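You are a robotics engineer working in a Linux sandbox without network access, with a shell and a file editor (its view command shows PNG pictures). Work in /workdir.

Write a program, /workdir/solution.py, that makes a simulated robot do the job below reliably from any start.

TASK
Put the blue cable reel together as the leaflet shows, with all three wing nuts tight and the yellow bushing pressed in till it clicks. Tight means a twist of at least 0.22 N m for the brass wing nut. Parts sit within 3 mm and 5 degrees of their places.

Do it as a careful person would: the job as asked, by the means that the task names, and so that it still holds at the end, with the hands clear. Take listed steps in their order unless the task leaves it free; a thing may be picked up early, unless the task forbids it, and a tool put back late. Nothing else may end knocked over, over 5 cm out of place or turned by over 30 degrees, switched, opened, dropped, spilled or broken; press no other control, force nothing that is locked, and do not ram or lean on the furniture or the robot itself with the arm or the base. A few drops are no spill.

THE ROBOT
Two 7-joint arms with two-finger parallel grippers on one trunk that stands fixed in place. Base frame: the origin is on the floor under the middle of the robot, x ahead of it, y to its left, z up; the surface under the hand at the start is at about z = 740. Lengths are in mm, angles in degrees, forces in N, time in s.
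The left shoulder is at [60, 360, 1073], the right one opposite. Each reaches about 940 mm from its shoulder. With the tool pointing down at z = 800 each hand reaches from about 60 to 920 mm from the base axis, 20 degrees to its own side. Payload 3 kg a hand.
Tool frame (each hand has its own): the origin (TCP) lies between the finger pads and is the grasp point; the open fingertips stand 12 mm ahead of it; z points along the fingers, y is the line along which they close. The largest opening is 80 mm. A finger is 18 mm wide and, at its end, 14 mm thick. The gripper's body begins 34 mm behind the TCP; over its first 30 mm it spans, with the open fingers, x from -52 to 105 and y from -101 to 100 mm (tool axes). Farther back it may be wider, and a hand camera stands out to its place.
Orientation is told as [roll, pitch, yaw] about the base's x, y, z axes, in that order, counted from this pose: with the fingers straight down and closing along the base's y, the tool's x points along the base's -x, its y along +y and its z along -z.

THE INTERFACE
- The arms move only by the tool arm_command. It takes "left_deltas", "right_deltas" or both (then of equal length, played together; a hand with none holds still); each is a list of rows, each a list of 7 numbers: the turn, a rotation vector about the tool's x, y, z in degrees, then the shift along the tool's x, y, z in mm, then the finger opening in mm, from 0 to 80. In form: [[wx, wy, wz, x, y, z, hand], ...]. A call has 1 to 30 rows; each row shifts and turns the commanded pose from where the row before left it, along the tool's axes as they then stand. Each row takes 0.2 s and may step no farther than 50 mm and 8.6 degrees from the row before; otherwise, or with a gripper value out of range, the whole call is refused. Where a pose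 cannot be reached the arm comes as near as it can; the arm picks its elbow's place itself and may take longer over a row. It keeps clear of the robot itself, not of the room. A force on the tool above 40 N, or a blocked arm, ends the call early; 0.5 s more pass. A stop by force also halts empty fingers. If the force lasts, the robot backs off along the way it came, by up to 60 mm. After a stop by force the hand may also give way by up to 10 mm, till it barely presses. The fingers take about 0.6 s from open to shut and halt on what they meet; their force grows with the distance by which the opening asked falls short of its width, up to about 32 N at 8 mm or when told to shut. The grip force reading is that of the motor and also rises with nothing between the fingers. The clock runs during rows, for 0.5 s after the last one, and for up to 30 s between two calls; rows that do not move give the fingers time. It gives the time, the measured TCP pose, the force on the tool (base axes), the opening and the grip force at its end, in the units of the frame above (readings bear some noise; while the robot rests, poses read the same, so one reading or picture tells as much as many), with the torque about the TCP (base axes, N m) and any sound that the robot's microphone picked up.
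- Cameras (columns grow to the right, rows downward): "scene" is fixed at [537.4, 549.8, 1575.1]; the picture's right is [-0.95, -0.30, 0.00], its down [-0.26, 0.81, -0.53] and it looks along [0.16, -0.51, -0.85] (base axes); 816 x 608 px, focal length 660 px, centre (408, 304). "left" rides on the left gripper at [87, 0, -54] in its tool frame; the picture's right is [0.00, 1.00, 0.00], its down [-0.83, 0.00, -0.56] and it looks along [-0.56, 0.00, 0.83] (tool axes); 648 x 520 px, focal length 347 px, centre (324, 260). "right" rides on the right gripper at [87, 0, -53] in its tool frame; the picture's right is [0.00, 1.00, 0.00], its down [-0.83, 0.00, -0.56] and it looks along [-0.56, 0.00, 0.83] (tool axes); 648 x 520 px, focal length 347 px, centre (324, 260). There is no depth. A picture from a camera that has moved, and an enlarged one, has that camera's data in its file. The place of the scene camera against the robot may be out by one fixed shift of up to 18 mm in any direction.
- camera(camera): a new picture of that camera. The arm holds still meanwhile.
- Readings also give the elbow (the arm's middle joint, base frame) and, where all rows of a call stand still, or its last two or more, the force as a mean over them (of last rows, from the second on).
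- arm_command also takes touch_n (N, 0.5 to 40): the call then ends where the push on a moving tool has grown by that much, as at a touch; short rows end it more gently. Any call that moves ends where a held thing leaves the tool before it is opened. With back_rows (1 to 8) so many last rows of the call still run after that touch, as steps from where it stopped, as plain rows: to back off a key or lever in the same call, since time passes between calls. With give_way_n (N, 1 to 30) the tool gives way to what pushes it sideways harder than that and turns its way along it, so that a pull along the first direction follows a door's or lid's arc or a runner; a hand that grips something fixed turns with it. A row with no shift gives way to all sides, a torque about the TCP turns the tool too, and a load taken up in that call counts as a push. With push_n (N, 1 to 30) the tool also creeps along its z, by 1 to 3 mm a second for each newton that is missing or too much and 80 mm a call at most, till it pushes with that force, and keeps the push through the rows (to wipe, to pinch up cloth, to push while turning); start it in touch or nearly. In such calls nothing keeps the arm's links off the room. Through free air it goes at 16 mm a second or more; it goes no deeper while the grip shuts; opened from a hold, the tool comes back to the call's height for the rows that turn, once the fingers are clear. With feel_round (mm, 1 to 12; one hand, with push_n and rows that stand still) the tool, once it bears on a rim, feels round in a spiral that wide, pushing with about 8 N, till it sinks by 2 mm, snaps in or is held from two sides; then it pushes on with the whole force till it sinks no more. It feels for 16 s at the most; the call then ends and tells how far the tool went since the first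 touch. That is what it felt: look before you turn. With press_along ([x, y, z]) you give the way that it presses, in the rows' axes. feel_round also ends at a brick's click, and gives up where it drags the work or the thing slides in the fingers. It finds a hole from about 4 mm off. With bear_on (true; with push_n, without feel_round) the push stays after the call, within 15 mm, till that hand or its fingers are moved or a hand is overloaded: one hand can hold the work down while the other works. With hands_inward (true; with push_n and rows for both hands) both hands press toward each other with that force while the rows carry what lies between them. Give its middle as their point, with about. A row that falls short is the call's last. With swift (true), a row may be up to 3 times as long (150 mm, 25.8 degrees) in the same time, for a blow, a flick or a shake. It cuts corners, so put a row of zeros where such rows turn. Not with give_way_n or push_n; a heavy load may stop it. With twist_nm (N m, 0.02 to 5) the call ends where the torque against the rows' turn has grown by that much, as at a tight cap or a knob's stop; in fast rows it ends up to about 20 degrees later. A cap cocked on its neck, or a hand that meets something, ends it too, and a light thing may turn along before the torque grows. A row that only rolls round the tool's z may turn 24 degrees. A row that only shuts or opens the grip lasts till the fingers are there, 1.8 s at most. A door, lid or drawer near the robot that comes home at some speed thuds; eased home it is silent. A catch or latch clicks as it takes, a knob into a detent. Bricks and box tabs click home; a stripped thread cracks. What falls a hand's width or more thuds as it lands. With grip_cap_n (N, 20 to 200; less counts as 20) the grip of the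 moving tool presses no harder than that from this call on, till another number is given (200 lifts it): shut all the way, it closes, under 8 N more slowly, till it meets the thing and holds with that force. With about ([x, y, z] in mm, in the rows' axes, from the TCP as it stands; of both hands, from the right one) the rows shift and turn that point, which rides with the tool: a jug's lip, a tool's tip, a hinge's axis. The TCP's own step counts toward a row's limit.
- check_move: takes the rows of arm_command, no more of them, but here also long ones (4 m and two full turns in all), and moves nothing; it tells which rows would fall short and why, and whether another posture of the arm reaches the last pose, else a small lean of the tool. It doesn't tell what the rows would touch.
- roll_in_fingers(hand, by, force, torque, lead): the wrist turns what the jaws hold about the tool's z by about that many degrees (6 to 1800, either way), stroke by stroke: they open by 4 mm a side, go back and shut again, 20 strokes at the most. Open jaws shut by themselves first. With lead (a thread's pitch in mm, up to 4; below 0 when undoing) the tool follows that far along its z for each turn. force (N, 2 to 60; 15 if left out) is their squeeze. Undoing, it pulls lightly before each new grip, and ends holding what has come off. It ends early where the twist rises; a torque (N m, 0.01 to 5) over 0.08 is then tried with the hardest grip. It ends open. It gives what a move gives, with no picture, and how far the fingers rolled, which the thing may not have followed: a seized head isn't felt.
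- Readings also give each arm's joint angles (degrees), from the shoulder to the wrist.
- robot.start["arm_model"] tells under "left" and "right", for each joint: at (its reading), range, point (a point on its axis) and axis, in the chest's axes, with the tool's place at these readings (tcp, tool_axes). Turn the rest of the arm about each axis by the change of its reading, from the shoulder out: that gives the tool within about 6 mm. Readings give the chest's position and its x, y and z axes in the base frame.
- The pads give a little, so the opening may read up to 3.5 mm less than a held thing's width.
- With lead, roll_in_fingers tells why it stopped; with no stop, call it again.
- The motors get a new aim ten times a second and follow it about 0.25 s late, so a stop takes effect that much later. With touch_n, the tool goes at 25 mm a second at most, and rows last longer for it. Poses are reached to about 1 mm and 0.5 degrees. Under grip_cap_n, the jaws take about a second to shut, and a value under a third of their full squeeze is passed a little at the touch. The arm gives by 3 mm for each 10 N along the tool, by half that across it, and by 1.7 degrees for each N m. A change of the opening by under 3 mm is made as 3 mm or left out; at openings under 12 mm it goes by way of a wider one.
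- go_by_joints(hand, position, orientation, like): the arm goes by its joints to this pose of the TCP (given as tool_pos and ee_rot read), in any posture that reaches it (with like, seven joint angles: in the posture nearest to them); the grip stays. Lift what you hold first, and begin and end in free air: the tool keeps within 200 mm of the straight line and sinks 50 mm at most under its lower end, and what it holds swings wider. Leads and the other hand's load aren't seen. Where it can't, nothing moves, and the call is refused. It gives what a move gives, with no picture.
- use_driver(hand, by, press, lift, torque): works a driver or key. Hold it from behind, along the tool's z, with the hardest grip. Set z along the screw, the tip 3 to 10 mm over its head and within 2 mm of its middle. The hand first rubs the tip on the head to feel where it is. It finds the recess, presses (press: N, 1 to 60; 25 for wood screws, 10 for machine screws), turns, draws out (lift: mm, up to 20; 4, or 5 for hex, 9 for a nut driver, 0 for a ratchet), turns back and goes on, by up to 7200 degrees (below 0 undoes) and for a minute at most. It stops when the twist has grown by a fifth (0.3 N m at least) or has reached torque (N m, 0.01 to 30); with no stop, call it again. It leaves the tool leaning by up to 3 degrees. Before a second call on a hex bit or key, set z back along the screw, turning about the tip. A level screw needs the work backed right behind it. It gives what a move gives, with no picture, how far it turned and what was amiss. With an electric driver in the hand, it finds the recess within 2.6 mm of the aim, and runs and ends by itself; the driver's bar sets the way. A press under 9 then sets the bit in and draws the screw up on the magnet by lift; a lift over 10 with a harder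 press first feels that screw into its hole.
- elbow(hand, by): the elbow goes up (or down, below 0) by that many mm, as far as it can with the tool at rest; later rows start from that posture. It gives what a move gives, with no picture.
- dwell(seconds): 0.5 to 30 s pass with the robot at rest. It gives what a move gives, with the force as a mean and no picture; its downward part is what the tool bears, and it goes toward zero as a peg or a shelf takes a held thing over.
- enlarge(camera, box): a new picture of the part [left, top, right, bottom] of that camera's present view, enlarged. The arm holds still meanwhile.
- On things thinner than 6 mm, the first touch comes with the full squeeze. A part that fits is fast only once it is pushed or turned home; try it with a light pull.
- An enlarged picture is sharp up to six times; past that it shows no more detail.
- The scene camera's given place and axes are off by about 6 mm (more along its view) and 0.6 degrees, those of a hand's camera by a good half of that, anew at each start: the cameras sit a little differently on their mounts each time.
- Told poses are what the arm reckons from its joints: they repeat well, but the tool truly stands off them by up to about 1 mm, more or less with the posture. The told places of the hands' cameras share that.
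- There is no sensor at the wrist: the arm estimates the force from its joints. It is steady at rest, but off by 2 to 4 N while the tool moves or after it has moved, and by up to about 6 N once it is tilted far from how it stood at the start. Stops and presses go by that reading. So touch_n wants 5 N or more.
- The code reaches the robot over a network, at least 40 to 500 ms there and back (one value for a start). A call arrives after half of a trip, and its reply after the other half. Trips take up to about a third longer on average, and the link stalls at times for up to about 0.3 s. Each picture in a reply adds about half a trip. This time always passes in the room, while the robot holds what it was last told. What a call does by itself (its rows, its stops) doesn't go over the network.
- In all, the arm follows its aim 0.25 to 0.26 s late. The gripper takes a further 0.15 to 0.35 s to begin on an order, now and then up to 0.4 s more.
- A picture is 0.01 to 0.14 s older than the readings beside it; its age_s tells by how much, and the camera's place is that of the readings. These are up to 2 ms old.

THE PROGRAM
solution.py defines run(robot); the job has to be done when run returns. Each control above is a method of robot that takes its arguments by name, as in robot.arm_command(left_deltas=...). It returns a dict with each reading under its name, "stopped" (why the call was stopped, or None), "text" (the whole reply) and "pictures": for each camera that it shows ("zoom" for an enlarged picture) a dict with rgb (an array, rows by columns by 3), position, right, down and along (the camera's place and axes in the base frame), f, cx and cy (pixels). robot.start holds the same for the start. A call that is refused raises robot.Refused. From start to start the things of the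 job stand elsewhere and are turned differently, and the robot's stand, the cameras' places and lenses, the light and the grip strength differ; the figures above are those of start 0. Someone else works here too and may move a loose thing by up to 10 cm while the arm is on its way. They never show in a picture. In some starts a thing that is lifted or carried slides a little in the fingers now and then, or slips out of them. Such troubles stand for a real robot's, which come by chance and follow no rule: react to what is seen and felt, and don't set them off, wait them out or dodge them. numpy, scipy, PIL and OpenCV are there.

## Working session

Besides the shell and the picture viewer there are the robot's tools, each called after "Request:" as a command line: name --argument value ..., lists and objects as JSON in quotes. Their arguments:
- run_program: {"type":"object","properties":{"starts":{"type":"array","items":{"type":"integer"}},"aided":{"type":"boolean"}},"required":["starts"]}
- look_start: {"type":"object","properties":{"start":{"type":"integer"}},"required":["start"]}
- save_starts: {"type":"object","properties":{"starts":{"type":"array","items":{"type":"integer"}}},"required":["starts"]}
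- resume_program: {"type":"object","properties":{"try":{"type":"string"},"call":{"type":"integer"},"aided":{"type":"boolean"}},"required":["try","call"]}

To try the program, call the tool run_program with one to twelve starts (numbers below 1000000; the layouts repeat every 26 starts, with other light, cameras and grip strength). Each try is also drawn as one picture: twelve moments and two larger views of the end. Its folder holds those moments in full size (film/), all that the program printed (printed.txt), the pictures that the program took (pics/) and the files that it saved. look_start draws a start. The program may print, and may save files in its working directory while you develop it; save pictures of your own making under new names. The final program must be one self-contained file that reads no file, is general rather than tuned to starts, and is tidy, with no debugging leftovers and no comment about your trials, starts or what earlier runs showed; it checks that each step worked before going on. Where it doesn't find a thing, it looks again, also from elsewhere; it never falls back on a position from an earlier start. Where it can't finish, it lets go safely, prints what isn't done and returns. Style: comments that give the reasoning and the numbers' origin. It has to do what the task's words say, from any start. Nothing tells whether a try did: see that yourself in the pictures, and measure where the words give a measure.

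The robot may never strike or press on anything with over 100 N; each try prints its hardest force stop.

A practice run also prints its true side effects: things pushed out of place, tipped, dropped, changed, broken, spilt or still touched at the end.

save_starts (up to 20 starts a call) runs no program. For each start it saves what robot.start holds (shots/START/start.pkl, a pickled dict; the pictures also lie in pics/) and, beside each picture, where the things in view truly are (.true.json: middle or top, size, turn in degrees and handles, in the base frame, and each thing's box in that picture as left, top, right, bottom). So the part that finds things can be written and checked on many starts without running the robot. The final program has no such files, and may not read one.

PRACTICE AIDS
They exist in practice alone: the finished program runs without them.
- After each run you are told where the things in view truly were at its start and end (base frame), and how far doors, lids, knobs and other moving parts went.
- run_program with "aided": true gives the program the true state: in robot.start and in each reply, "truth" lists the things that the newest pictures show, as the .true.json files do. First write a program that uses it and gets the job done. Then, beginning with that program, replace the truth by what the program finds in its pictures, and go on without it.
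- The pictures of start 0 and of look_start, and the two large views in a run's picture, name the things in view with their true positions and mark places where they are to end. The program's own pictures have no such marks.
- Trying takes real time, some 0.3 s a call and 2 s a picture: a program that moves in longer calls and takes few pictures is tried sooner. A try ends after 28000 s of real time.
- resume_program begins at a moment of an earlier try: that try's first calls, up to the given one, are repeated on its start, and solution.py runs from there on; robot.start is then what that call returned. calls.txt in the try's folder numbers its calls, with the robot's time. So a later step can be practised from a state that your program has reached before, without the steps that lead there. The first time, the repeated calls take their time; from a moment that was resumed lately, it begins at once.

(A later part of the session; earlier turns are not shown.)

```bash
cd /workdir; sed -n 290,560p src/e_job.py
```

```text
        return False

    def move_aside(self, arm, thing):
        """Takes a small part from under the reel's rim and sets it down where there is room."""
        def cost(place):
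            gaps = [apart(place, pose) - part.radius - (130 if part in (LowerFlange, UpperFlange) else 50)
                    for part, pose in self.obstacles(thing)]
            return apart(place, thing.pose) - 10 * min(min(gaps), 0)

        place = min((upright((x, y * arm.outward), TABLE) for x in range(590, 760, 10) for y in range(180, 400, 10)), key=cost)
        shift = nudge(*(place - thing.pose)[:2, 3])
        grasp, _ = self.choose_grasp(arm, thing, leaning_grasps(thing.part), [shift @ thing.pose])
        if grasp is None:
            raise Stuck(f"no room to grip the {thing.part.name}")
        if self.grip(arm, thing, grasp):
            taken = arm.pose
            arm.go(taken @ nudge(z=(taken[2, 3] - CRUISE) / abs(taken[2, 2])))
            arm.travel(nudge(z=10) @ shift @ taken)
            arm.move(nudge(z=-2) @ shift @ taken, step=3, touch_n=5)
            arm.set_grip(arm.width + 20)
            thing.pose = shift @ thing.pose
            arm.rise()

    def take(self, thing, targets):
        """Picks a thing up so that it can go to one of the targets (poses in the reel's frame).

        Returns the arm, the thing's pose in the tool's frame and the target.
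        """
        for _ in range(6):
            arm = self.arm_for(thing.pose)
            grasp, target = self.choose_grasp(arm, thing, grasps(thing.part), [self.reel @ t for t in targets])
            if grasp is None and thing.part in (Nut, Bushing):
                self.move_aside(arm, thing)
            elif grasp is None:
                raise Stuck(f"no way to grip the {thing.part.name}")
            elif self.grip(arm, thing, grasp):
                held = inv(arm.pose) @ thing.pose
                # The pads centre what they hold, and square a stave up.
                held = nudge(y=(inv(grasp) - held)[1, 3]) @ held if thing.part is not Stave else nudge(x=(held - inv(grasp))[0, 3]) @ inv(grasp)
                arm.go(nudge(z=25) @ arm.aim, step=6)
                return arm, held, inv(self.reel) @ target
        raise Stuck(f"could not grip the {thing.part.name}")

    # ---- putting a part in its place

    @staticmethod
    def see_held(view, part, held):
        """The pose of a part in the fingers, where it can slide and swing between the pads."""
        if abs(view.opening - GRIPS[part].width) > 4:
            raise Dropped
        tool = view.tool
        seeds = [tool @ nudge(ry=swing) @ held for swing in range(-12, 13, 2)]
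        rough = search(part, view, seeds, grid(8, 1, tool[:3, [0, 2]].T))
        fits = [fit(part, view, start, (3, 0.7, 3, 0.7, 3, 2 if part.symmetry else 0), frame=tool)
                for start in (tool @ held, rough)]
        pose, share = fits[1] if fits[1][1] > fits[0][1] + 0.05 else fits[0]
        return inv(tool) @ pose if share > 0.4 else held

    def aim_at(self, arm, part, held, target, heights):
        """Brings the held part over its target, stopping at each height to look at both.

        Returns the part's pose in the tool's frame, and the last picture.
        """
        for _ in range(3):
            arm.travel(nudge(z=heights[0]) @ self.reel @ target @ inv(held))
            for height in heights:
                if height < heights[0]:
                    arm.go(nudge(z=heights[0]) @ self.reel @ target @ inv(held))
                    arm.move(nudge(z=height) @ self.reel @ target @ inv(held), step=10, rest=2, touch_n=8)
                view = arm.look()
                held = self.see_held(view, part, held)
                # The upper flange hides the reel, which was looked at just before it was fetched.
                if part is not UpperFlange and not self.see_reel(view, [(part, view.tool @ held)], height < 50):
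                    self.look_at_reel(arm)
                    break
            else:
                return held, view
        raise Stuck("lost sight of the reel")

    def lower(self, arm, held, target, entry, touch):
        """Lowers the held part by touch from entry mm over its target. Returns how high it stays."""
        seat = self.reel @ target @ inv(held)
        arm.go(nudge(z=entry + 8) @ seat, step=10, rest=1)
        arm.go(nudge(z=entry + 3) @ seat, step=3, rest=1)
        arm.move(nudge(z=-4) @ seat, step=3, touch_n=touch)
        if arm.width < 3:
            raise Dropped
        return (arm.pose - seat)[2, 3]

    def is_seated(self, arm, thing, target):
        """Lets go, and checks in a picture that the part is within the task's 3 mm and 5 degrees."""
        part = thing.part
        arm.set_grip(GRIPS[part].release)
        arm.go(nudge(z=40) @ arm.aim, step=10, rest=2)
        view, goal = arm.look(), self.reel @ target
        others = [item for item in self.on_reel() if item[0] is not UpperFlange]
        thing.pose, share = fit(part, view, goal, (2, 2, 2, 1.5, 1.5, 2 if part.symmetry else 0), others)
        miss = inv(goal) @ thing.pose
        return share > SURE[part] and norm(miss[:3, 3]) < 3 and norm(turn_of(miss)) < 4

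    def put_in(self, thing, targets, heights, entry, touch=6):
        """Takes a thing to one of its places. heights: where to look on the way; entry: where it starts to bear."""
        for _ in range(4):
            try:
                arm, held, target = self.take(thing, targets)
                for _ in range(5):
                    held, _ = self.aim_at(arm, thing.part, held, target, heights)
                    if self.lower(arm, held, target, entry, touch) < 2.5:
                        break
                    arm.go(nudge(z=12) @ arm.aim, step=6)
                else:
                    raise Stuck(f"the {thing.part.name} does not go into its place")
                if self.is_seated(arm, thing, target):
                    self.loose.remove(thing)
                    self.fitted.append((thing.part, target))
                    return arm
            except Dropped:
                self.find_again(self.arm_for(thing.pose), thing)
        raise Stuck(f"the {thing.part.name} does not stay in its place")

    # ---- the leaflet's steps

    def fit_tube(self):
        # The spigot stands 13 mm proud of the tube's seat.
        self.put_in(self.things(Tube)[0], [nudge(z=17, rz=yaw) for yaw in around(12)], (115, 28), 13)

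    def fit_staves(self):
        """The three on the far side first, as the leaflet shows, then the near ones."""
        yaw = heading(self.reel[:3, 0])
        for angle in sorted(around(6) + 30, key=lambda angle: abs(wrap(angle + yaw))):
            slot = nudge(z=8, rz=angle) @ nudge(*-Stave.axis)
            shoulder = self.arm_for(self.stave_side).shoulder
            stave = min(self.things(Stave), key=lambda thing: apart(thing.pose, shoulder))
            self.put_in(stave, [slot], (130, 22), 9)

    def fit_upper_flange(self):
        flange = self.things(UpperFlange)[0]
        self.look_at_reel(self.arm_for(flange.pose))
        # The rods' tips meet its underside 19 mm before it seats.
        self.put_in(flange, [nudge(z=96, rz=yaw) for yaw in around(3)], (45,), 20, touch=8)

    def hold_reel(self, holder, rod):
        """Presses the reel down with shut fingers, leaning away from the hand that turns a nut."""
        centre = at_height(self.reel, TABLE + 111)[:3, 3]       # on the upper flange's plate
        # At least 130 degrees round from the rod the two hands clear each other.
        angles = [angle for angle in around(36) if abs(wrap(angle - heading(rod - centre))) >= 130]
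        for angle in sorted(angles, key=lambda angle: abs(wrap(angle - 95 * holder.outward))):
            tool = hand_pose(centre + 96 * unit(angle) + 14 * UP, angle + 180, 38 * unit(angle + 90))
            outside = nudge(*60 * unit(angle)) @ at_height(tool, CRUISE)
            if holder.reaches(outside, tool):
                holder.travel(outside, grip=0)
                holder.go(nudge(z=15) @ tool, rest=1)
                if holder.move(nudge(z=-12) @ tool, step=3, touch_n=6)["stopped"]:
                    holder.move(rest=5, push_n=10, bear_on=True, press_along=(-holder.pose[2, :3]).tolist())
                    return outside
        raise Stuck("the other hand cannot hold the reel")

    def start_nut(self, arm, held, target):
        """Sets the held nut on its rod, whose tip then reaches 5 mm into it. Returns the rod's pose."""
        for _ in range(4):
            held, view = self.aim_at(arm, Nut, held, target, (90, 26))
            rod, share = locate(Rod, view, at_height(self.reel @ target, TABLE), 4, 0, [(Nut, view.tool @ held)])
            here = inv(self.reel) @ nudge(*(rod - self.reel @ target)[:2, 3]) @ self.reel @ target if share > SURE[Rod] else target
            height = self.lower(arm, held, here, 11, 5)
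            if height > 9:
                arm.move(rest=3, push_n=4, feel_round=2)
                height = (arm.pose @ held)[2, 3] - (self.reel @ here)[2, 3]
            if 3 < height < 9:
                return arm.pose @ held
            arm.go(nudge(z=15) @ arm.aim, step=6)
        raise Stuck("the wing nut does not go on its rod")

    def wind_back(self, arm, start):
        """Lets go of the nut, turns back over its wings and takes a new grip."""
        arm.set_grip(GRIPS[Nut].release)
        arm.go(at_height(arm.aim, start[2, 3] + 22), rest=1)
        back = arm.wrist(start) - arm.wrist(arm.aim)
        arm.move(nudge(*arm.aim[:3, 3]) @ nudge(rz=back) @ nudge(*-arm.aim[:3, 3]) @ arm.aim, turn=22)
        arm.go(nudge(z=14) @ start)
        if arm.move(start, step=5, touch_n=10)["stopped"]:
            raise Stuck("the fingers land on the wing nut")
        arm.set_grip(0)
        if arm.width < 9:
            raise Stuck("the wing nut is not on its rod")

    def screw_down(self, arm, holder, nut):
        """Half turns, clockwise from above, until the twist shows that the nut is tight.

        The thread has a pitch of 1 mm and some 12 half turns. Past the seat the twist grows by
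        0.003 N m a degree; the reading has a bias and scatters by 0.07 N m.
        """
        start, free, strained, outside = arm.pose, [], [], None
        for stroke in range(22):
            if stroke == 3:
                outside = self.hold_reel(holder, nut[:3, 3])
            if stroke < 9:
                # The first turns need a light push to catch the thread.
                options = {"push_n": 3} if stroke < 3 else {}
                arm.move(arm.aim @ nudge(rz=179), turn=15, twist_nm=0.4, **options)
            else:
                for step in range(12):
                    arm.move(arm.aim @ nudge(rz=15), turn=5, rest=2)
                    # In the first 30 degrees the fingers are only catching up with the wings.
                    if stroke == 9 and step > 1:
                        free.append(arm.torque[2])
                    elif step > 1 or strained:
                        strained.append(arm.torque[2] - np.median(free))
                    if len(strained) > 3 and sorted(strained[-4:])[1] > 0.33 or arm.width > 17.5:
                        arm.set_grip(GRIPS[Nut].release)
                        arm.rise()
                        holder.go(nudge(z=15) @ holder.aim)
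                        holder.go(outside)
                        return
            if stroke == 0:
                top = arm.pose[2, 3]
            # The grip follows the nut down, but keeps the fingertips off the flange.
            self.wind_back(arm, at_height(start, max(top - 0.4 * (stroke + 1), top - 4.5)))
        raise Stuck("a wing nut does not get tight")

    def fit_nuts(self):
        rods = sorted(LowerFlange.rods, key=lambda rod: apply(self.reel, rod)[1])
        for rod, nut in zip(rods, sorted(self.things(Nut), key=lambda thing: thing.pose[1, 3])):
            for _ in range(4):
                try:
                    arm, held, _ = self.take(nut, [])
                    holder = self.arms[arm is self.left]
                    # The half turns are centred so that the camera stays on the side away from the holder.
                    tool = hand_pose(apply(self.reel, rod) + 111 * UP, 85 * arm.outward * -1 + 90)
                    target = inv(self.reel) @ upright(tool[:3, 3], tool[2, 3], heading((tool @ held)[:3, 0]))
                    self.screw_down(arm, holder, self.start_nut(arm, held, target))
                    break
                except Dropped:
                    self.find_again(self.arm_for(nut.pose), nut)
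            else:
                raise Stuck("a wing nut keeps slipping")
            self.loose.remove(nut)
            self.fitted.append((Nut, inv(self.reel) @ upright(apply(self.reel, rod), TABLE + 111, yaw_and_lean(arm.pose)[0])))

    def fit_bushing(self):
        bushing = self.things(Bushing)[0]
        # Dropped in the collar it rests 1 mm over its seat, with its cap 12 mm over its foot.
        arm = self.put_in(bushing, [nudge(z=116, rz=yaw) for yaw in around(12)], (80, 26), 11)
        top = apply(self.reel, 138 * UP)
        tool = hand_pose(top + FINGERTIP * UP, yaw_and_lean(arm.pose)[0])
        # Opened by 22 mm, the fingertips bear on the cap on both sides of its bore.
        arm.go(nudge(z=8) @ tool, grip=22, rest=3)
        heard, rest = "", arm.force[2]
        heard += arm.move(nudge(z=-6) @ tool, step=2, touch_n=6)["text"]
        while "snap" not in heard and "click" not in heard and arm.force[2] - rest < 36 and arm.aim[2, 3] > tool[2, 3] - 20:
            heard += arm.move(nudge(z=-1.5) @ arm.aim, rest=1)["text"]
        arm.rise()
        if "snap" not in heard and "click" not in heard:
            raise Stuck("the bushing did not click")


def run(robot):
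    job = Assembly(robot)
    steps = [("finding the parts", job.survey), ("drawing the lower flange near", job.draw_reel_near),
             ("checking the cameras", job.calibrate_cameras), ("axle tube", job.fit_tube),
             ("drawing the lower flange near", job.draw_reel_near), ("staves", job.fit_staves),
             ("upper flange", job.fit_upper_flange), ("wing nuts", job.fit_nuts), ("bushing", job.fit_bushing)]
    for index, (name, step) in enumerate(steps):
        try:
            step()
        except Stuck as reason:
            print(f"Stopped: {reason}. Not done: {', '.join(name for name, _ in steps[index:])}.")
            break
    else:
        print("The reel is together.")
    for arm in job.arms:
        arm.park()
```

View /workdir/runs/021_start0/film.png

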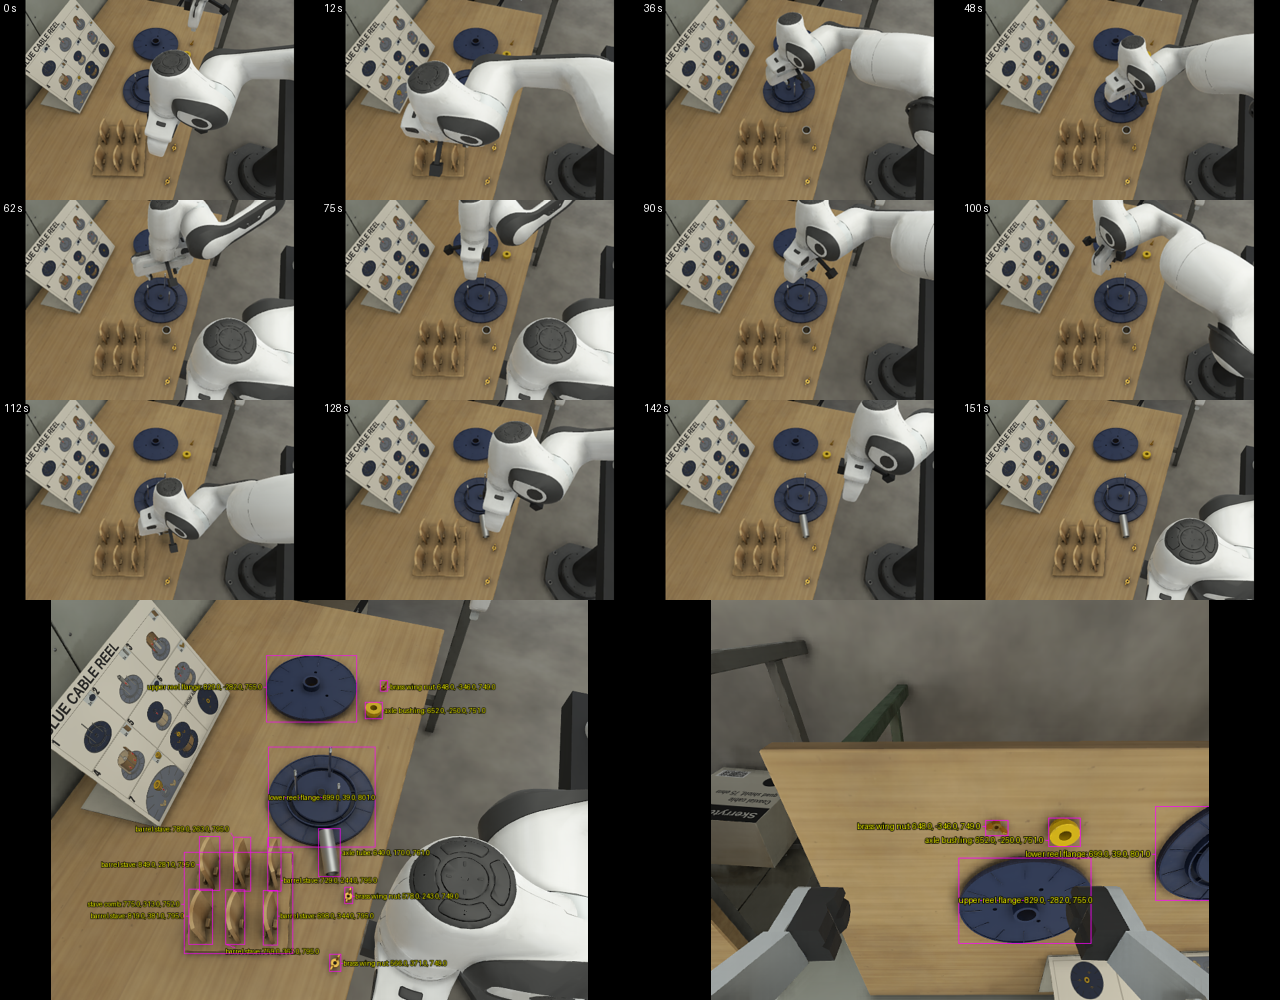

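Request:
run_program --starts '[3,4]' --aided true

```text
start 3: the program ran to its end; ended at 66 s after 28 calls; force stops 0; side effects: none; picture: runs/022_start3/film.png
truly, at the start (base frame, mm): lower reel flange middle [710.0, 10.0, 801.0], turned -108.0 degrees; barrel stave middle [732.0, 370.0, 795.0], turned -107.0 degrees; barrel stave middle [793.0, 352.0, 795.0], turned -107.0 degrees; barrel stave middle [853.0, 334.0, 795.0], turned -107.0 degrees; barrel stave middle [702.0, 271.0, 795.0], turned -107.0 degrees; barrel stave middle [762.0, 253.0, 795.0], turned -107.0 degrees; barrel stave middle [823.0, 234.0, 795.0], turned -107.0 degrees; axle tube middle [601.0, 231.0, 785.0], turned -94.0 degrees; upper reel flange middle [812.0, -316.0, 755.0], turned -83.0 degrees; axle bushing middle [576.0, -189.0, 751.0], turned -75.0 degrees; brass wing nut middle [567.0, 290.0, 749.0], turned -72.0 degrees; brass wing nut middle [593.0, 365.0, 749.0], turned -80.0 degrees; brass wing nut middle [610.0, -319.0, 749.0], turned -129.0 degrees
truly, at the end (base frame, mm): lower reel flange middle [710.0, 10.0, 801.0], turned -108.0 degrees; barrel stave middle [732.0, 370.0, 795.0], turned -107.0 degrees; barrel stave middle [793.0, 352.0, 795.0], turned -107.0 degrees; barrel stave middle [853.0, 334.0, 795.0], turned -107.0 degrees; barrel stave middle [702.0, 271.0, 795.0], turned -107.0 degrees; barrel stave middle [762.0, 253.0, 795.0], turned -107.0 degrees; barrel stave middle [823.0, 234.0, 795.0], turned -107.0 degrees; axle tube middle [601.0, 231.0, 785.0], turned -94.0 degrees; upper reel flange middle [812.0, -316.0, 755.0], turned -83.0 degrees; axle bushing middle [576.0, -189.0, 751.0], turned -75.0 degrees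; brass wing nut middle [567.0, 290.0, 749.0], turned -72.0 degrees; brass wing nut middle [593.0, 365.0, 749.0], turned -80.0 degrees; brass wing nut middle [610.0, -319.0, 749.0], turned -129.0 degrees; stave comb middle [779.0, 302.0, 752.0], turned -107.0 degrees
.   2.7 -0.5] y-1.0 truetilt 0 
    fit locate<detect wing nut [10] 0.13 [644.   -2.5 739.7] y1.6 t0.0 ERR [  77.  -292.5    0.2] y73.6 truetilt 0 
    fit locate<detect wing nut [10] 0.40 [646.6  -1.9 739.9] y-78.1 t0.0 ERR [  79.6 -291.9    0.4] y-6.1 truetilt 0 
    fit locate<detect wing nut [15] 0.17 [638.4  -0.1 739.6] y-3.9 t0.0 ERR [  71.4 -290.1    0.1] y68.1 truetilt 0 
    fit locate<detect wing nut [15] 0.30 [641.    0.2 740. ] y-85.7 t0.0 ERR [  74.  -289.8    0.5] y-13.7 truetilt 0 
    fit locate<detect wing nut [2] 0.08 [644.2   2.1 741.4] y-0.3 t0.0 ERR [  77.2 -287.9    1.9] y71.7 truetilt 0 
    fit locate<detect wing nut [2] 0.32 [648.3   1.4 739.8] y-72.5 t0.0 ERR [  81.2 -288.6    0.3] y-0.5 truetilt 0 
    fit locate<detect wing nut [15] 0.23 [693.3  80.4 740.4] y15.9 t0.0 ERR [ 126.3 -209.6    0.9] y87.9 truetilt 0 
    fit locate<detect wing nut [15] 0.25 [695.3  80.6 739.7] y14.8 t0.0 ERR [ 128.3 -209.4    0.2] y86.8 truetilt 0 
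    fit locate<detect wing nut [10] 0.01 [687.8  77.  739.6] y3.5 t0.0 ERR [ 120.8 -213.     0.1] y75.5 truetilt 0 
    fit locate<detect wing nut [10] 0.19 [684.4  82.8 738.9] y34.0 t0.0 ERR [ 117.4 -207.2   -0.6] y-74.0 truetilt 0 
    fit locate<detect wing nut [6] 0.23 [689.9  79.1 738.8] y10.2 t0.0 ERR [ 122.9 -210.9   -0.7] y82.2 truetilt 0 
    fit locate<detect wing nut [6] 0.26 [682.5  76.5 739.7] y20.8 t0.0 ERR [ 115.5 -213.5    0.2] y-87.2 truetilt 0 
    fit locate<detect wing nut [20] 0.21 [ 613.9 -320.3  740.8] y25.4 t0.0 ERR [ 3.9 -1.3  1.3] y-25.6 truetilt 0 
    fit locate<detect wing nut [20] 0.71 [ 616.1 -314.4  738.6] y49.2 t0.0 ERR [ 6.1  4.6 -0.9] y-1.8 truetilt 0 
    fit locate<detect wing nut [2] 0.23 [ 608.2 -322.8  739.5] y0.7 t0.0 ERR [-1.8 -3.8  0. ] y-50.3 truetilt 0 
    fit locate<detect wing nut [2] 0.61 [ 613.9 -316.   739.5] y51.3 t0.0 ERR [ 3.9  3.  -0. ] y0.3 truetilt 0 
    fit locate<detect wing nut [4] 0.28 [ 614.1 -323.6  739.7] y1.5 t0.0 ERR [ 4.1 -4.6  0.2] y-49.5 truetilt 0 
    fit locate<detect wing nut [4] 0.51 [ 607.9 -314.5  739.6] y51.6 t0.0 ERR [-2.1  4.5  0.1] y0.6 truetilt 0 
Stopped: could not find every wing nut. Not done: finding the parts, drawing the lower flange near, checking the cameras, axle tube, drawing the lower flange near, staves, upper flange, wing nuts, bushing.
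27 l park<run [ 479.5  399.  1000.7] y0.3 l0.1 f [1.1 0.1 0.8] m0.11 w 80.1 q7 -15 t63 
28 r park<run [ 480.  -400.5  999.8] y-0.1 l0.2 f [ 1.4 -1.   1. ] m0.02 w 80.1 q7 -6 t66

start 4: the program ran to its end; ended at 440 s after 276 calls; force stops 0; side effects: rl nut2 is still touched; picture: runs/022_start4/film.png
truly, at the start (base frame, mm): lower reel flange middle [724.0, 18.0, 801.0], turned -106.0 degrees; barrel stave middle [723.0, 373.0, 795.0], turned -88.0 degrees; barrel stave middle [786.0, 376.0, 795.0], turned -88.0 degrees; barrel stave middle [849.0, 378.0, 795.0], turned -88.0 degrees; barrel stave middle [728.0, 269.0, 795.0], turned -88.0 degrees; barrel stave middle [791.0, 272.0, 795.0], turned -88.0 degrees; barrel stave middle [854.0, 274.0, 795.0], turned -88.0 degrees; axle tube middle [596.0, 207.0, 785.0], turned -86.0 degrees; upper reel flange middle [783.0, -286.0, 755.0], turned -89.0 degrees; axle bushing middle [594.0, -177.0, 751.0], turned -65.0 degrees; brass wing nut middle [645.0, 218.0, 749.0], turned -120.0 degrees; brass wing nut middle [638.0, 282.0, 749.0], turned -72.0 degrees; brass wing nut middle [622.0, -308.0, 749.0], turned -111.0 degrees
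truly, at the end (base frame, mm): lower reel flange middle [676.0, -4.0, 801.0], turned -108.0 degrees; barrel stave middle [740.0, -24.0, 795.0], turned -108.0 degrees; barrel stave middle [690.0, -70.0, 795.0], turned -168.0 degrees; barrel stave middle [625.0, -49.0, 795.0], turned 132.0 degrees; barrel stave middle [725.0, 41.0, 795.0], turned -48.0 degrees; barrel stave middle [663.0, 62.0, 795.0], turned 12.0 degrees; barrel stave middle [612.0, 17.0, 795.0], turned 72.0 degrees; axle tube middle [676.0, -5.0, 802.0], turned -104.0 degrees; upper reel flange middle [677.0, -4.0, 851.0], turned -108.0 degrees; axle bushing middle [594.0, -177.0, 751.0], turned -65.0 degrees; brass wing nut middle [645.0, 218.0, 749.0], turned -120.0 degrees; brass wing nut middle [638.0, 282.0, 749.0], turned -72.0 degrees; brass wing nut middle [620.0, -308.0, 775.0], turned -111.0 degrees; stave comb middle [792.0, 324.0, 752.0], turned -87.0 degrees
aim_at<put_in [ 782.2 -284.7  975.5] y60.8 l0.1 f [ 2.7  2.1 -4. ] m-0.14 w 44.7 q7 -45 t414 
259 r aim_at<put_in [673.9  -3.4 974.5] y41.7 l0.1 f [-0.1  1.4 -2.4] m0.03 w 44.7 q7 -1 t417 
260 r aim_at<put_in [674.6  -3.9 909.8] y41.7 l0.1 f [ 0.7  1.7 -2.2] m-0.19 w 44.7 q7 0 t418 
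    fit see_held<aim_at upper flange [261] 0.98 [672.1  -3.2 880.7] y11.9 t0.3 ERR [-0.8  0.8  0.2] y-0.1 truetilt 0 inhand [ 1.5  2.2 29.1] [-0.   0.2  0. ]
262 r lower<put_in [676.5  -4.2 893.4] y41.7 l0.5 f [1.7 0.6 0. ] m0.06 w 44.7 q7 0 t420 
263 r lower<put_in [676.7  -4.3 888.4] y41.7 l0.5 f [-0.1  1.6 -0.2] m-0.04 w 44.7 q7 0 t421 
264 r lower<put_in [677.3  -3.9 865.2] y41.7 l0.5 f [-0.6  0.3  7. ] m0.02 w 44.7 q7 0 t424 
265 r is_seated<put_in [677.2  -3.9 865.2] y41.7 l0.5 f [-0.3  1.   3.1] m0.01 w 59.7 q7 0 t426 
266 r is_seated<put_in [676.7  -4.4 901.2] y41.7 l0.6 f [-0.4  3.6  2.3] m0.00 w 59.7 q7 0 t427 
    fit is_seated<put_in upper flange [267] 0.77 [676.   -3.1 835.5] y11.8 t0.1 ERR [-1.   0.9  0. ] y-0.2 truetilt 0 
269 r grip<take [676.8  -3.8 975.3] y41.7 l0.6 f [0.1 2.3 0.6] m-0.27 w 59.7 q7 -2 t429 
270 r grip<take [ 622.2 -312.   974.9] y71.9 l0.1 f [1.  2.9 2.1] m-0.10 w 29.9 q7 -62 t431 
271 r grip<take [ 621.6 -311.5  791.1] y72.0 l0.1 f [-0.7 -0.3  0.9] m-0.11 w 29.9 q7 -51 t433 
    fit locate<grip wing nut [272] 0.27 [ 622.9 -309.6  740. ] y78.1 t0.0 ERR [ 0.9 -1.6  0.5] y9.1 truetilt 0 
    fit locate<grip wing nut [272] 0.68 [ 620.9 -307.1  740. ] y69.3 t0.0 ERR [-1.1  0.9  0.5] y0.3 truetilt 0 
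273 r grip<take [ 620.9 -307.5  777.1] y69.4 l0.1 f [0.3 0.4 3.5] m-0.02 w 29.9 q7 -47 t434 
274 r grip<take [ 621.1 -307.   756.3] y69.4 l0.1 f [-0.9 -0.9  3.4] m0.10 w 29.9 q7 -46 t436 
275 r grip<take [ 621.1 -307.2  755.8] y69.0 l0.3 f [-1.1 -0.4  2. ] m0.08 w 13.6 q7 -46 t438 
276 r take<fit_nuts [ 620.7 -307.5  780.4] y69.0 l0.3 f [1.2 0.9 0. ] m-0.07 w 13.6 q7 -47 t440 
Traceback (most recent call last):
  File "solution.py", line 1257, in run
    try: _run(_Robot(robot))
         ~~~~^^^^^^^^^^^^^^^
  File "solution.py", line 1192, in run
    step()
    ~~~~^^
  File "solution.py", line 1153, in fit_nuts
    arm, held, _ = self.take(nut, [])
                   ~~~~~~~~~^^^^^^^^^
  File "solution.py", line 969, in take
    return arm, held, inv(self.reel) @ target
                      ~~~~~~~~~~~~~~~^~~~~~~~
ValueError: matmul: Input operand 1 does not have enough dimensions (has 0, gufunc core with signature (n?,k),(k,m?)->(n?,m?) requires 1)
```

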